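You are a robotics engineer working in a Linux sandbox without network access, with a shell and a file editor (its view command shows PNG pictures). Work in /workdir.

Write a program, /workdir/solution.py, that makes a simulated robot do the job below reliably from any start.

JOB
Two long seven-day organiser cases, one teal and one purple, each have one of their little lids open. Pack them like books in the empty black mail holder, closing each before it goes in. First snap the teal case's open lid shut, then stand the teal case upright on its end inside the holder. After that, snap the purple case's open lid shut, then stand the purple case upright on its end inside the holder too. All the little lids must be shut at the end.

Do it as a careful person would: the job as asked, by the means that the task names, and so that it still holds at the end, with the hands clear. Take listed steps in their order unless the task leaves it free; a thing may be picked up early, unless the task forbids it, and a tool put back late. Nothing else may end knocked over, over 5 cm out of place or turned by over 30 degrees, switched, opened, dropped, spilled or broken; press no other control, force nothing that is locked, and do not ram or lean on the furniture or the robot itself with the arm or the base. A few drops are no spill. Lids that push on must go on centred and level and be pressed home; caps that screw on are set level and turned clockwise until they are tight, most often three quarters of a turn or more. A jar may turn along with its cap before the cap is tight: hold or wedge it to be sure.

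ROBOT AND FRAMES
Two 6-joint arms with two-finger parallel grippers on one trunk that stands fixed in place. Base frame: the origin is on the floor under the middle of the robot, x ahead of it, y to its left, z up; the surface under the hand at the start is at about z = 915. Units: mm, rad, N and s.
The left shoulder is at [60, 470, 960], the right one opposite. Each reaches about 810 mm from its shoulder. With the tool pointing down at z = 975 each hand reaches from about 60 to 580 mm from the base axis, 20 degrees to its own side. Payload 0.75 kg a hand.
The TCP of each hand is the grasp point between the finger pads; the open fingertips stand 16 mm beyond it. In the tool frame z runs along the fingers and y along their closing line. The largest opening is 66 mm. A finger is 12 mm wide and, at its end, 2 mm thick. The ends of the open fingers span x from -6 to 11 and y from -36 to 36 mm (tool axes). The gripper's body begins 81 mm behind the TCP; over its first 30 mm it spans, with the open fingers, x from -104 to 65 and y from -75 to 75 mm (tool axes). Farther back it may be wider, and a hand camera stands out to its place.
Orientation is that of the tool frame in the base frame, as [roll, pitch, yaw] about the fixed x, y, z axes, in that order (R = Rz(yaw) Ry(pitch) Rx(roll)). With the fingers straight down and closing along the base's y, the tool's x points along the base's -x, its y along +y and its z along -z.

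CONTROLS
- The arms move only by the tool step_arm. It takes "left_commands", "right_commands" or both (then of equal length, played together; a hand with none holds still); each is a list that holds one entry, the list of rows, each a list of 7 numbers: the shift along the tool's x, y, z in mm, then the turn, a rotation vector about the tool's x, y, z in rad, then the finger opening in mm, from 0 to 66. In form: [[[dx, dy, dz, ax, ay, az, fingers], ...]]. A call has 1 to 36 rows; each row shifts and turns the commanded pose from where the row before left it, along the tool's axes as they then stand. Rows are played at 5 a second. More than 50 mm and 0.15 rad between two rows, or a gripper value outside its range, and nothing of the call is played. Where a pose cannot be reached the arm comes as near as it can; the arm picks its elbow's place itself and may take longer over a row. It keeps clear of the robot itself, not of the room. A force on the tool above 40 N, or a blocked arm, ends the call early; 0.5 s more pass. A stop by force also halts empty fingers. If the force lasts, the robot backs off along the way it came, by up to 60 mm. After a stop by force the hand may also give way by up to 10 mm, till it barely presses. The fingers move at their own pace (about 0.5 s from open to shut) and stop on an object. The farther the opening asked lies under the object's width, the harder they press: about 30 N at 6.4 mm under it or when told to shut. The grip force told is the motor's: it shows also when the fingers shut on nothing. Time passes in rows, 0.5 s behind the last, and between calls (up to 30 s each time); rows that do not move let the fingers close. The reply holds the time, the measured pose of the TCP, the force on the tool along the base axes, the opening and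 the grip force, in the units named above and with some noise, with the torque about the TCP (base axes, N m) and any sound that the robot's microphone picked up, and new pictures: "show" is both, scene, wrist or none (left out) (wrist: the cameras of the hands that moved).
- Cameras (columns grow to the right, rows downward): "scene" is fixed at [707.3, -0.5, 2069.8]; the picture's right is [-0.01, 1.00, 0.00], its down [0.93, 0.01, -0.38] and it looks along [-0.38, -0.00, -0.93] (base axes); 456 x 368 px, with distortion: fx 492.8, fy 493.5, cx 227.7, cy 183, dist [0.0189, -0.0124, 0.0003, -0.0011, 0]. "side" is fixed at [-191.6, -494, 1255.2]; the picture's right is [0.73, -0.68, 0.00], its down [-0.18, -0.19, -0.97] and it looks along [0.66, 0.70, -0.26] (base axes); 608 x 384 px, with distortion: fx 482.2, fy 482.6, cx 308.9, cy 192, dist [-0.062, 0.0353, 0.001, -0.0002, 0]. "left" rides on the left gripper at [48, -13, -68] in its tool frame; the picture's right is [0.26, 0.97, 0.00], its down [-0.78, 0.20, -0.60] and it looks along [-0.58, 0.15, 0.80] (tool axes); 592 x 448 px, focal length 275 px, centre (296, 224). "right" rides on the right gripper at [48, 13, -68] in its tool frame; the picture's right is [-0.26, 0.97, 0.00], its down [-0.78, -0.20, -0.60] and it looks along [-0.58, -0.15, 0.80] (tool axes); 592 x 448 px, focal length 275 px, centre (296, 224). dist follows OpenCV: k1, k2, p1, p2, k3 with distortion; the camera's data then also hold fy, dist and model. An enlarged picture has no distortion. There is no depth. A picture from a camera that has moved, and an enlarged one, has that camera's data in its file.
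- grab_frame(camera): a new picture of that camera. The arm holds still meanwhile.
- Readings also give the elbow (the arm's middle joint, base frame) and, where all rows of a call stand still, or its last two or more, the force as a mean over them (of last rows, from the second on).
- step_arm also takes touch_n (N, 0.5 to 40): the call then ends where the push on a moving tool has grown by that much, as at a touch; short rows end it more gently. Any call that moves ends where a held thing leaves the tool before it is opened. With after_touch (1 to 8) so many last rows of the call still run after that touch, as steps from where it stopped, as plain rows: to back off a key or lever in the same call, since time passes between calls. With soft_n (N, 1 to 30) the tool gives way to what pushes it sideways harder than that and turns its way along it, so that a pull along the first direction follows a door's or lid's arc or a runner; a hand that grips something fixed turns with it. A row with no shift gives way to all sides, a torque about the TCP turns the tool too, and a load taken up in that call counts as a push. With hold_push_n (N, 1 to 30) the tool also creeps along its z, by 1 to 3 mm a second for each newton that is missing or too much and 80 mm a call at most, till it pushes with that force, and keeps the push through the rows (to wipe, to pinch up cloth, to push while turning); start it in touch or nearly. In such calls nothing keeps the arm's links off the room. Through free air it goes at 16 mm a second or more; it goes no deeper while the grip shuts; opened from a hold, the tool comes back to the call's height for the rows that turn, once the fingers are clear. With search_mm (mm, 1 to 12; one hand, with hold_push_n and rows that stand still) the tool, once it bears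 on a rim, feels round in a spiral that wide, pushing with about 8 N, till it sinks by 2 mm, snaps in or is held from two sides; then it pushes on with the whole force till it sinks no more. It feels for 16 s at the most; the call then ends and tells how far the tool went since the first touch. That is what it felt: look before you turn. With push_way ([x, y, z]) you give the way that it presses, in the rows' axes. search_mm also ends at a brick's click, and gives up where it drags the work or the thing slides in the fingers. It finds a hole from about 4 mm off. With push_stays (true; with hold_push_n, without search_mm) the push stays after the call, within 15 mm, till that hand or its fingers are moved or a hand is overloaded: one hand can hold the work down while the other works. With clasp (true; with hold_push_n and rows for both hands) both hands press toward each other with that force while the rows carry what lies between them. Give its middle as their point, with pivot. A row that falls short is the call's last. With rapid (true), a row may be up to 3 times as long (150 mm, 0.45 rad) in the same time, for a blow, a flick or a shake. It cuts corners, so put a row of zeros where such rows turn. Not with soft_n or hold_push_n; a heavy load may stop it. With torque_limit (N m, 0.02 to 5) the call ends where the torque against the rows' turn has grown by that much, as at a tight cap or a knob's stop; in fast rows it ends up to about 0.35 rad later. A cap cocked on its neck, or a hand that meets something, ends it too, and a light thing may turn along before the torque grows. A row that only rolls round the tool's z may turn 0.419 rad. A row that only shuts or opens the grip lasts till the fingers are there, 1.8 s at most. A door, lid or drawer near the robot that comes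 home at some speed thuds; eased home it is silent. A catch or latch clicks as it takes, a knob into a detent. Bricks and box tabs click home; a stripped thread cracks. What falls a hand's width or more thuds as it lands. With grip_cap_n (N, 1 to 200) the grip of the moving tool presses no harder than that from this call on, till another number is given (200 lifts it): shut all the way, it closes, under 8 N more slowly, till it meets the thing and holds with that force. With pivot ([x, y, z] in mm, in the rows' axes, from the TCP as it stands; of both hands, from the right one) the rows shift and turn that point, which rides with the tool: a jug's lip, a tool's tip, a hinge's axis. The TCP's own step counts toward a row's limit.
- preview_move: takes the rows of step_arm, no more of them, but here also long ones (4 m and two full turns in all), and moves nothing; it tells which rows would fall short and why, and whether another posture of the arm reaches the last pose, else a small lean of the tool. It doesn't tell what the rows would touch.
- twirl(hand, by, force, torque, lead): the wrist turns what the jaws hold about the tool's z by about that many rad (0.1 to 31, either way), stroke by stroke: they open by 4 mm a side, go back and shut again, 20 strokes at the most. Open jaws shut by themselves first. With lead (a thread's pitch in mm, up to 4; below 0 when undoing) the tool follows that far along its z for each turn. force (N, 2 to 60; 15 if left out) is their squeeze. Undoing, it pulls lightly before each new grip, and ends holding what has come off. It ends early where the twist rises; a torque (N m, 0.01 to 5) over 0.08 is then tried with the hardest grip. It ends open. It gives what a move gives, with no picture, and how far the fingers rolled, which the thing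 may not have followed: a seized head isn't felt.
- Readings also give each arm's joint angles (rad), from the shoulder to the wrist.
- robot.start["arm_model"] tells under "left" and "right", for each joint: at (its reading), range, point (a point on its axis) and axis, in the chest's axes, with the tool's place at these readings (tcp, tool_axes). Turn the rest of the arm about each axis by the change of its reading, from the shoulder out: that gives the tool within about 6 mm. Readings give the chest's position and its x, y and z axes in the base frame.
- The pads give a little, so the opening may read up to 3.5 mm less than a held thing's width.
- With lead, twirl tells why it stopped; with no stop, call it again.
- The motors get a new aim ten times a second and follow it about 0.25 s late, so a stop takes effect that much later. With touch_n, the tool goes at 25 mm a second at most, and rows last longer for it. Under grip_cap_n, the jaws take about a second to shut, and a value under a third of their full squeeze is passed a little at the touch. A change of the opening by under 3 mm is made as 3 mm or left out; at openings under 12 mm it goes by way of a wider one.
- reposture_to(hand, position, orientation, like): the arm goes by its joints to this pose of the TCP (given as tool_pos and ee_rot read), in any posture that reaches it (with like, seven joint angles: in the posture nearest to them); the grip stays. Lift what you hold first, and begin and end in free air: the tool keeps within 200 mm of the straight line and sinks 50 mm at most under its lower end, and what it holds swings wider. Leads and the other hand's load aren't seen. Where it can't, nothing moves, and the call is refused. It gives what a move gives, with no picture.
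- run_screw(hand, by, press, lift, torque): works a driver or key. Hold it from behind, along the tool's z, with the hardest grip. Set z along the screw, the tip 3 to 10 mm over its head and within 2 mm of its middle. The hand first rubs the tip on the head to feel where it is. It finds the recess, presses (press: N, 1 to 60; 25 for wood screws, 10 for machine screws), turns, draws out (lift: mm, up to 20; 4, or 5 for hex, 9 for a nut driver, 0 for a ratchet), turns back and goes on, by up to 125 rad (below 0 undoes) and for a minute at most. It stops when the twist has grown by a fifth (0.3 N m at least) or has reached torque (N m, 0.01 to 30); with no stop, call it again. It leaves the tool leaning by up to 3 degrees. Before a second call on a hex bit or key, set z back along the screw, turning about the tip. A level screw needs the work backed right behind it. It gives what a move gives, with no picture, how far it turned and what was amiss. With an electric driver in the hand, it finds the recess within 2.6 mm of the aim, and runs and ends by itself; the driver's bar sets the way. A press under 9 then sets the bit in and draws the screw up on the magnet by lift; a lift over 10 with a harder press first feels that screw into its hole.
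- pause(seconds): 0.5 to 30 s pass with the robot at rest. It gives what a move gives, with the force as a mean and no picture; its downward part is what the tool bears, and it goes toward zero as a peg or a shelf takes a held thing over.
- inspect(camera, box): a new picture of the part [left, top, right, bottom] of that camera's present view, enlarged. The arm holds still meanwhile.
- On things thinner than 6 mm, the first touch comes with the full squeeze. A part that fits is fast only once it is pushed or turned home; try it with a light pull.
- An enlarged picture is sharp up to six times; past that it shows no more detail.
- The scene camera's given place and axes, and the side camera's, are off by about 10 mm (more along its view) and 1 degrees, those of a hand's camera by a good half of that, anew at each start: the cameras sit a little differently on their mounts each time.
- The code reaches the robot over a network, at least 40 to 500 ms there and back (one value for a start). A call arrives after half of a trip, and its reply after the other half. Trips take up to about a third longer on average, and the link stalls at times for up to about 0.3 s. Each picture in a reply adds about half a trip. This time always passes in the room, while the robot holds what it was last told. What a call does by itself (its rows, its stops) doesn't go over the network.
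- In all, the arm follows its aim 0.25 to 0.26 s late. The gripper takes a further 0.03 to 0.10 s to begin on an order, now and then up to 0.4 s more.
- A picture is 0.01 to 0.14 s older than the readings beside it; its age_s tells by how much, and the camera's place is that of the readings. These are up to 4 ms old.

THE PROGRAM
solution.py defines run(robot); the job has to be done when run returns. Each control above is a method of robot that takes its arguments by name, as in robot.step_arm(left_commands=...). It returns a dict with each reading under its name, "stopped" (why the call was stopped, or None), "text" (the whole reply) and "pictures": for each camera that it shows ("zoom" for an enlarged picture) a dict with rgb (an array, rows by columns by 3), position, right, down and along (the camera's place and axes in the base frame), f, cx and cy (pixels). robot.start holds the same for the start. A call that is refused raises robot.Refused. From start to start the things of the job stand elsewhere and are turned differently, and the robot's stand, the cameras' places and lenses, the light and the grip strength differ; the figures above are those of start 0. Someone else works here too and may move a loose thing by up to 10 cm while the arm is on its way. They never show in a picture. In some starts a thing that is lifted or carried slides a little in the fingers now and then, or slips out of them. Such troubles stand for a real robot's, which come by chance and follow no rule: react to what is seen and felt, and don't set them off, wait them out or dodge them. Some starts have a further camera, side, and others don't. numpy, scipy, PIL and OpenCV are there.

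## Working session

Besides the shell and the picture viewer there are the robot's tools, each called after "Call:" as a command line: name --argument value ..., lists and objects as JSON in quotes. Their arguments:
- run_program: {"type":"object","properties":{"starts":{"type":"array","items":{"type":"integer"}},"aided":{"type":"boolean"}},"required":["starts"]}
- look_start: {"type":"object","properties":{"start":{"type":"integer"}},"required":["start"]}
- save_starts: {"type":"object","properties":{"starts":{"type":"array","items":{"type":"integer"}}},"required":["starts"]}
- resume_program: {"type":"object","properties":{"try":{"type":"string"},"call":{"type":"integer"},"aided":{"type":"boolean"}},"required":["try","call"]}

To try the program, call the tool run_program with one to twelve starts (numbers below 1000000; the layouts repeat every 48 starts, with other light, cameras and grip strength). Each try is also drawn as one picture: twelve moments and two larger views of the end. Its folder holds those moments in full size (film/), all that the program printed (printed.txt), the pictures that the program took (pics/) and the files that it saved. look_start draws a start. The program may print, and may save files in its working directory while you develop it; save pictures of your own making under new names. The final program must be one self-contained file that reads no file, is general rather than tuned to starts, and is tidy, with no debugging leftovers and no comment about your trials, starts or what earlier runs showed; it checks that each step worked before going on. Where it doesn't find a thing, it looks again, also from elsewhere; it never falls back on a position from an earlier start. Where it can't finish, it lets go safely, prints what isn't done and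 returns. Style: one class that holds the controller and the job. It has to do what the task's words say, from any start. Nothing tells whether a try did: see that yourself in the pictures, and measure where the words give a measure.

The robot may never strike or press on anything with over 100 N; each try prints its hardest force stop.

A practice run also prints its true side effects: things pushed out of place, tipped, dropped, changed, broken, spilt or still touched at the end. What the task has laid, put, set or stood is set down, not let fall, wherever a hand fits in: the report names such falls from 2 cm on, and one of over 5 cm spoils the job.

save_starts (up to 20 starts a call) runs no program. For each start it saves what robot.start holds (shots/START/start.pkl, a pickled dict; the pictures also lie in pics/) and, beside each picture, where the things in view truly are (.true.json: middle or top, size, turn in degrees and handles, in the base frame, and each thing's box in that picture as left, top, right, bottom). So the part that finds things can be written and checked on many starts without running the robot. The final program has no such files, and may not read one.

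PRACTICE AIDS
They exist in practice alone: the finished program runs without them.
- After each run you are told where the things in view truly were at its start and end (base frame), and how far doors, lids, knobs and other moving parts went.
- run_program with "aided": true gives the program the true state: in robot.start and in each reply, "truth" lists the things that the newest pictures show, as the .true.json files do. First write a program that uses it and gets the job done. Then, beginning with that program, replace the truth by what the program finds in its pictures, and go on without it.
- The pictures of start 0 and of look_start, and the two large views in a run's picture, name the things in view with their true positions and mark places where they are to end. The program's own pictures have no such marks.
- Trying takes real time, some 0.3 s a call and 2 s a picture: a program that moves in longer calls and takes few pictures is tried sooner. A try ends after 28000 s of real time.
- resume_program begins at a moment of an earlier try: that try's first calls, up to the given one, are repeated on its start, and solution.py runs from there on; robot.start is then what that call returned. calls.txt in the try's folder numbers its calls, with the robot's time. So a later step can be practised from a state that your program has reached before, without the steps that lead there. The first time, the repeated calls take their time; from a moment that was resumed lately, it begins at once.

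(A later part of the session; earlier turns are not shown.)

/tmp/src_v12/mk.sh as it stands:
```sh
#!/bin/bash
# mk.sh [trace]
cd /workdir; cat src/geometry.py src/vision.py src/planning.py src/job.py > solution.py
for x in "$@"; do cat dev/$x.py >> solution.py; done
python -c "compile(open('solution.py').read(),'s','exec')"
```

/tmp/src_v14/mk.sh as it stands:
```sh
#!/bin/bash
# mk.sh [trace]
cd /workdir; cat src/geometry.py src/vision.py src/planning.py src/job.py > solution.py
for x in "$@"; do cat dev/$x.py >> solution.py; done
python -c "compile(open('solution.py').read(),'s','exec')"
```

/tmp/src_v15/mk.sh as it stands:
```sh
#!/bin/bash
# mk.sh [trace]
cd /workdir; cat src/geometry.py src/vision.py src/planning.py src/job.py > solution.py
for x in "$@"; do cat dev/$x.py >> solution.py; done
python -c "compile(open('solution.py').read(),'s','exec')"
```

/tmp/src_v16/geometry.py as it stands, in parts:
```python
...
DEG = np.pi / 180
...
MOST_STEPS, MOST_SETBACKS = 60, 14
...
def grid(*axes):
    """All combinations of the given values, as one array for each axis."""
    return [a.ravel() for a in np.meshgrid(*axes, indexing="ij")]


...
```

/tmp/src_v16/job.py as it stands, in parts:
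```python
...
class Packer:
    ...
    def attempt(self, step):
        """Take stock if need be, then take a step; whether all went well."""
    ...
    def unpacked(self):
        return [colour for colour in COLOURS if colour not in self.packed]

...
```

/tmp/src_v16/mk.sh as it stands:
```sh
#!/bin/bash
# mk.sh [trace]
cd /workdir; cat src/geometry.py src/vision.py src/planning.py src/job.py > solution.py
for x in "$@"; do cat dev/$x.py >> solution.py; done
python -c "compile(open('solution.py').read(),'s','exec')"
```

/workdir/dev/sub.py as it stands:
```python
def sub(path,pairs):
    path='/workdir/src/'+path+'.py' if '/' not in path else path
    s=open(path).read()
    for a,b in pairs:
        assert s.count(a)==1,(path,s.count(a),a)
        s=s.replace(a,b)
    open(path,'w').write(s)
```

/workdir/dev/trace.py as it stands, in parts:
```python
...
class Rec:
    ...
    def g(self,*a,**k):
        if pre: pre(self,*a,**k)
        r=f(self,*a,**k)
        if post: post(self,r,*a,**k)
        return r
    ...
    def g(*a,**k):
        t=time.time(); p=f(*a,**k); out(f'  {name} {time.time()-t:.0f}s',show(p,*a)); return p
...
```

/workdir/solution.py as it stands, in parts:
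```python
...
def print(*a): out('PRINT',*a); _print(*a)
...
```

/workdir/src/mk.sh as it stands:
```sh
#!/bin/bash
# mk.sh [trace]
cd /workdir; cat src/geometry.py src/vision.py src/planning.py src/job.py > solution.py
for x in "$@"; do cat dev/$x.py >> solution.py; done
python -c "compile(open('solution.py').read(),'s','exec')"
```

```bash
cd /workdir; src/mk.sh; awk 'length>120 {print FILENAME": "FNR": "length}' src/*.py; python -m pyflakes solution.py 2>&1 | head; python - <<'E'
import ast,re
src=open('solution.py').read(); t=ast.parse(src)
names=set()
for n in t.body:
    if isinstance(n,(ast.FunctionDef,ast.ClassDef)): names.add(n.name)
    if isinstance(n,ast.ClassDef):
        for m in n.body:
            if isinstance(m,ast.FunctionDef): names.add(m.name)
    if isinstance(n,ast.Assign):
        for x in ast.walk(n):
            if isinstance(x,ast.Name) and isinstance(x.ctx,ast.Store): names.add(x.id)
for n in sorted(names):
    if len(re.findall(r'\b'+n+r'\b',src))<2: print('unused',n)
for f in ast.walk(t):
    if isinstance(f,ast.FunctionDef):
        st={x.id for x in ast.walk(f) if isinstance(x,ast.Name) and isinstance(x.ctx,ast.Store)}|{a.arg for a in f.args.args}
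        ld={x.id for x in ast.walk(f) if isinstance(x,ast.Name) and isinstance(x.ctx,ast.Load)}
        u=st-ld-{'_','self'}
        if u: print(f.name,u)
E
cat dev/sub.py; cat dev/faults.py | head -90
```

```text
src/planning.py: 121: 122
src/planning.py: 435: 124
src/planning.py: 446: 122
python3.13: No module named pyflakes
unused __init__
def sub(path,pairs):
    path='/workdir/src/'+path+'.py' if '/' not in path else path
    s=open(path).read()
    for a,b in pairs:
        assert s.count(a)==1,(path,s.count(a),a)
        s=s.replace(a,b)
    open(path,'w').write(s)
KEYS={0: [385, -34, 400, -130, 375, 120], 1: [508, 95, 555, -46, 392, 138], 2: [440, 215, 445, 120, 251, 279], 3: [523, -74, 376, -225, 375, 15], 4: [402, 31, 450, -80, 425, 170], 5: [421, 168, 517, 111, 286, 244], 7: [514, -34, 501, -118, 475, 120], 8: [304, 178, 380, 67, 216, 244], 9: [455, -62, 378, -166, 375, 70], 10: [342, 148, 414, 48, 251, 209], 11: [400, 274, 395, 69, 216, 244], 12: [359, 226, 414, 120, 216, 244], 13: [400, -20, 463, -122, 375, 120], 14: [475, -108, 366, -224, 375, 20], 15: [358, -48, 320, -172, 325, 70], 16: [312, 216, 410, 156, 216, 315], 17: [371, 216, 465, 132, 286, 315], 18: [381, -156, 381, -273, 375, -30], 19: [332, 201, 390, 84, 216, 244], 20: [392, -104, 409, -220, 375, 20], 21: [464, -115, 374, -198, 375, 20], 22: [373, -134, 435, -213, 375, 20], 23: [402, 216, 426, 88, 286, 244], 24: [528, 165, 485, -34, 322, 138], 25: [518, -96, 439, -213, 375, 20], 26: [403, 233, 452, 127, 286, 315], 27: [511, -77, 468, -212, 375, 20], 28: [375, 189, 410, 85, 216, 244], 29: [314, -210, 350, -280, 325, -31], 32: [370, -165, 400, -230, 375, 20], 33: [357, 190, 482, 74, 286, 244], 34: [473, -45, 500, -130, 475, 120], 35: [339, -242, 506, -268, 425, -30], 36: [322, -158, 358, -275, 325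, -30], 38: [435, -97, 397, -215, 375, 20], 39: [497, 53, 516, -92, 322, 67], 40: [315, 266, 443, 218, 216, 315], 41: [357, -155, 332, -285, 325, -30], 43: [485, -102, 548, -195, 475, 20], 44: [325, -84, 380, -189, 325, 70], 45: [347, 142, 410, 85, 216, 244], 47: [373, -142, 375, -279, 325, -30], 6: [495, -127, 434, -239, 375, 20], 30: [366, -28, 400, -130, 375, 120], 31: [450, -125, 309, -263, 325, -30], 37: [404, 32, 400, -130, 375, 120]}
FAULTS={36: 'side1', 43: 'side1', 47: 'side1', 13: 'drop', 14: 'lean', 21: 'case', 20: 'holder', 18: 'side3'}

def fault_of(s):
    if not hasattr(s,'fault'):
        P=[true_pose(s.robot.start.get('truth') or [],c) for c in('teal','purple','holder')]
        x=np.concatenate([T[:2,3] if T is not None else [np.nan]*2 for T in P]); k=min(KEYS,key=lambda k: np.nansum(np.abs(x-KEYS[k]))); s.fault=FAULTS.get(k,''); out('FAULT',k,s.fault)
    return s.fault
def once(s,name):
    if fault_of(s)==name: s.fault='done'; out('INJECT',name,s.robot.n); return True
_shut=Packer.shut_lid
def shut_lid(s,c):
    way=1 if once(s,'side1') else -1 if once(s,'side3') else 0
    if not way: return _shut(s,c)
    K=s.where(c); arm=s.arms[1]; G,_,risk=grasp_choices(arm.side,0,(0,),(68,)); R=shift(z=45)@K@pose(turn(0,-way*62*DEG))
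    r=risk+pick_table(arm,K[None],G,s.world(c))[0]+np.where(leeway(joints_for(arm,R@G))>0.05,0,99); G=G[r.argmin()]
    s.reach(arm,K@G@shift(z=-55)); s.look(arm); s.move(arm,s.where(c)@G@shift(z=-34),1.5); s.move(arm,s.where(c)@G,step=6); s.grip(arm,0)
    s.move(arm,shift(z=60)@s.hand(arm),6); s.move(arm,R@G,6); s.move(arm,shift(z=-12)@R@G,4); s.grip(arm,WIDE_OPEN); s.move(arm,s.hand(arm)@shift(z=-45),8); s.move(arm,shift(z=70)@s.hand(arm),8); arm.trail.clear(); s.unsure=True
Packer.shut_lid=shut_lid
_sh=Packer.still_holds
def still_holds(s,load):
    s.parts=getattr(s,'parts',0)+1
    if s.parts==2 and once(s,'drop'):
        arm=s.held.arm; s.grip(arm,WIDE_OPEN); s.grip(arm,0)
    r=_sh(s,load)
    if not r: out('   HALT #%d'%s.robot.n)
    return r
Packer.still_holds=still_holds
_lg=Packer.let_go
def let_go(s,*a,**k):
    if is_inside(s.from_holder(s.held.colour)) and once(s,'lean'):
        arm=s.held.arm; H=s.where('holder'); K=s.from_holder(s.held.colour); P=H@shift(K[0,3],0,20)
        s.move(arm,shift(z=8)@P@pose(turn(1,-np.sign(K[0,3])*24*DEG))@inv(P)@s.hand(arm),4,8)
    return _lg(s,*a,**k)
Packer.let_go=let_go
_reach=Packer.reach
def reach(s,arm,T):
    if not s.held and s.clicks and once(s,'case'):
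        K=s.where('teal'); D=shift(35,-25)@K@pose(turn(2,20*DEG))@inv(K); s.belief.pose['teal']=D@K; T=D@T
    if s.held and once(s,'holder'):
        s.corner=s.where('holder'); D=shift(-45,-25); s.belief.pose['holder']=D@s.corner; T=D@T
    return _reach(s,arm,T)
Packer.reach=reach
```

```bash
cd /workdir; python - <<'E'
import sys; sys.path.insert(0,'dev')
from sub import sub
sub('planning',[
("""    keep = [i for k in range(len(G)) for i in sorted(np.flatnonzero((g == k) & (first < 12)), key=first.__getitem__)[:10]]
    i, tilt = grid(np.array(keep, int), np.array([0, -15, 15, -30, 30, -45, 45]) * DEG)
""","""    order = np.argsort(first, kind="stable")[:(first < 12).sum()]
    keep = np.concatenate([order[g[order] == k][:10] for k in range(len(G))])
    i, tilt = grid(keep, np.array([0, -15, 15, -30, 30, -45, 45]) * DEG)
"""),
("""    x, y, z, pitch = grid(np.arange(-40, 200, 40), np.arange(130, 340, 40), (1000, 1060, 1120), np.array([0, 30, 60]) * DEG)
""","""    x, y, z, pitch = grid(np.arange(-40, 200, 40), np.arange(130, 340, 40), (1000, 1060, 1120),
                          np.array([0, 30, 60]) * DEG)
"""),
("""        cost += 0.5 * np.exp(-np.maximum((np.linalg.norm(np.cross(centres - eye, line), axis=-1) - radii).min(1), 0) / 30)
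""","""        beside = (np.linalg.norm(np.cross(centres - eye, line), axis=-1) - radii).min(1)
        cost += 0.5 * np.exp(-np.maximum(beside, 0) / 30)
"""),
])
sub('geometry',[
("""MOST_STEPS, MOST_SETBACKS = 60, 14
""","""MOST_STEPS, MOST_SETBACKS = 60, 14
MOST_REPEATS = 5     # of the same setback in a row
"""),
])
sub('job',[
("""        except (RuntimeError, self.robot.Refused) as trouble:
""","""        except (RuntimeError, ValueError, self.robot.Refused) as trouble:
"""),
("""    def run(self):
        for _ in range(MOST_STEPS):
            self.attempt(self.go_on)
            stuck = len(self.setbacks) > MOST_SETBACKS or self.setbacks[-5:] == self.setbacks[-1:] * 5 != []
            if stuck or not (self.unsure or self.unpacked()):
                break
""","""    def is_stuck(self):
        last = self.setbacks[-MOST_REPEATS:]
        return len(self.setbacks) > MOST_SETBACKS or len(last) == MOST_REPEATS and len(set(last)) == 1

    def run(self):
        \"\"\"Go on step by step till a fresh look shows both cases packed; else withdraw and tell what is left.\"\"\"
        for _ in range(MOST_STEPS):
            self.attempt(self.go_on)
            if self.is_stuck() or not (self.unsure or self.unpacked()):
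                break
"""),
])
E
src/mk.sh; cat dev/mockall.sh; cat dev/mv.sh
```

```text
#!/bin/bash
export OMP_NUM_THREADS=1 OPENBLAS_NUM_THREADS=1; cd /workdir; rm -f /tmp/way_*.pkl
L=$(python -c "import pickle;print(*sorted(pickle.load(open('dev/layouts.pkl','rb'))))"); [ $# -gt 0 ] && L="$@"
echo $L | tr ' ' '\n' | xargs -P2 -n3 timeout 400 python -W ignore dev/mock.py > /tmp/mock.txt 2>&1; sort -n /tmp/mock.txt | cut -c1-250
#!/bin/bash
# verbose mock, condensed
export OMP_NUM_THREADS=1 OPENBLAS_NUM_THREADS=1; cd /workdir; rm -f /tmp/mv_*.txt
echo "$@" | tr ' ' '\n' | xargs -P2 -I{} sh -c "timeout 400 python -W ignore dev/mock.py v {} > /tmp/mv_{}.txt 2>&1"
for k in "$@"; do cat /tmp/mv_$k.txt; done | grep -v '^let_go\|^survey\|^take\|stroke\|^shut\|^stand\|^lay' | sed 's/plan_standing //; s/face 0 //; s/ x\[[^]]*\]//' | cut -c1-200
```

```bash
cd /workdir; python - <<'E'
import sys; sys.path.insert(0,'dev')
from sub import sub
sub('job',[
("""            self.attempt(self.go_on)
            if self.is_stuck() or not (self.unsure or self.unpacked()):
                break
        for _ in range(3):
            if not self.unpacked() or self.attempt(self.withdraw):
                break
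        for colour in self.unpacked():
""","""            self.attempt(self.go_on)
            if not (self.unsure or self.unpacked()):
                return
            if self.is_stuck():
                break
        for _ in range(3):
            if self.attempt(self.withdraw):
                break
        if self.unsure:
            print("not done: the last check of where everything is")
        for colour in self.unpacked():
"""),
])
E
src/mk.sh; export OMP_NUM_THREADS=1 OPENBLAS_NUM_THREADS=1; timeout 550 dev/mockall.sh 0 2 17 24 39 41
```

```text
0 2 t=184 cpu 22 travel 4 0.2r 1.2r 0.3r 0.5r {} 
2 2 t=298 cpu 46 travel 6 0.0lD 0.5l 7.7lM 3.7l 0.6r 4.6rM 3.1r {'case-holder': (7, 144), 'holder': (8, 153)} 
17 2 t=349 cpu 55 travel 11 0.8l 6.6lM 2.8l 3.4l 6.1rM 4.7lM 2.6l {} 
24 2 t=323 cpu 42 travel 14 0.0lD 2.9l 8.7lM 5.3rM 2.4r 0.1r 1.7r {} 
39 2 t=190 cpu 30 travel 12 3.8r 3.2r 0.3r 1.3r {} 
41 2 t=193 cpu 23 travel 6 0.2r 0.9r 0.3r 0.8r {} 
```

```bash
cd /workdir; src/mk.sh trace; cp -r src /tmp/src_v17; sed -n 80,140p dev/trace.py
```

```text
    if p.goal is not None: return t+' goal '+h3(p.goal,w.room)
    P=inv(w.H)@p.path; return t+f" slot {P[-1][:2,3]} facing {np.degrees(np.arctan2(-P[-1][1,2],-P[-1][0,2])):.0f} tilt {np.degrees(np.arcsin(P[0][0,0])):.0f}"+'\n      '+breakdown(p.arm,p.grasp,p.path,w)
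def breakdown(arm,G,path,w):
    T=path@G; T=np.concatenate([T,T[-1:]@shift(z=-45)]); q=joints_for(arm,T); m=np.minimum(q-JOINT_MIN,JOINT_MAX-q); i,j=np.unravel_index(m.argmin(),m.shape)
    c=forward(arm.side,q)[1]; L,r=link_balls(c); f,p=finger_balls(64),palm_balls(arm.side); F,P=apply(T,f[:,:3]),apply(T,p[:,:3]); t=f"q{j+1}={q[i,j]:.2f}@{i} m{m[i,j]:.2f}"
    for n,g in dict(fH=gaps(F,f[:,3],w.holder),pH=gaps(P,p[:,3],w.holder),lH=gaps(L,r,w.holder),fS=gaps(F,f[:,3],w.standing),pS=gaps(P,p[:,3],w.standing),lS=gaps(L,r,w.standing),own=gaps_to_own_arm(P[:,:-3],p[:-3,3],c),lF=gaps(L,r,w.fixed+[w.counter]+arm.avoid),pF=gaps(P,p[:,3],w.fixed+[w.counter]+arm.avoid),cW=gaps(apply(path,CASE_POINTS),0,holder_walls(w.H,15)),cS=gaps(apply(path,CASE_POINTS),0,w.standing)).items():
        if g.min()<18: t+=f" {n}={g.min():.0f}@{g.argmin()}"
    return t
_ps=plan_standing; traced_plan('plan_standing',show_standing); _sc=slot_costs
def slot_costs(*a):
    global plan_standing
    keep,plan_standing,t=plan_standing,_ps,time.time()
    try: c=_sc(*a)
    finally: plan_standing=keep
    out(f'  slots {time.time()-t:.0f}s',np.array(list(c.values()))); return c
traced('stroke',pre=lambda s,c,p: out(f"  stroke 0s {p.arm.side} risk {getattr(p,'risk',0):.1f} z{p.path[0][:3,2]} x{p.path[0][:3,0]} at {p.path[-1][:3,3]}",getattr(p,'way','')))
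_print=print
def print(*a): out('PRINT',*a); _print(*a)
def run(robot):
    r=Rec(robot); t=time.time(); p=None
    try: p=Packer(r); p.run()
    except Exception: out(traceback.format_exc()[-1500:]); _print(LINES[-1][-100:])
    finally:
        out(f'end #{r.n} real {time.time()-t:.0f}s',{k:(n,round(x/n,1)) for k,(n,x) in r.times.items()})
        if not os.environ.get('REPLAY'):
            open('trace.txt','w').write('\n'.join(LINES)+'\n'); pickle.dump((robot.start,r.log),open('log.pkl','wb'))
```

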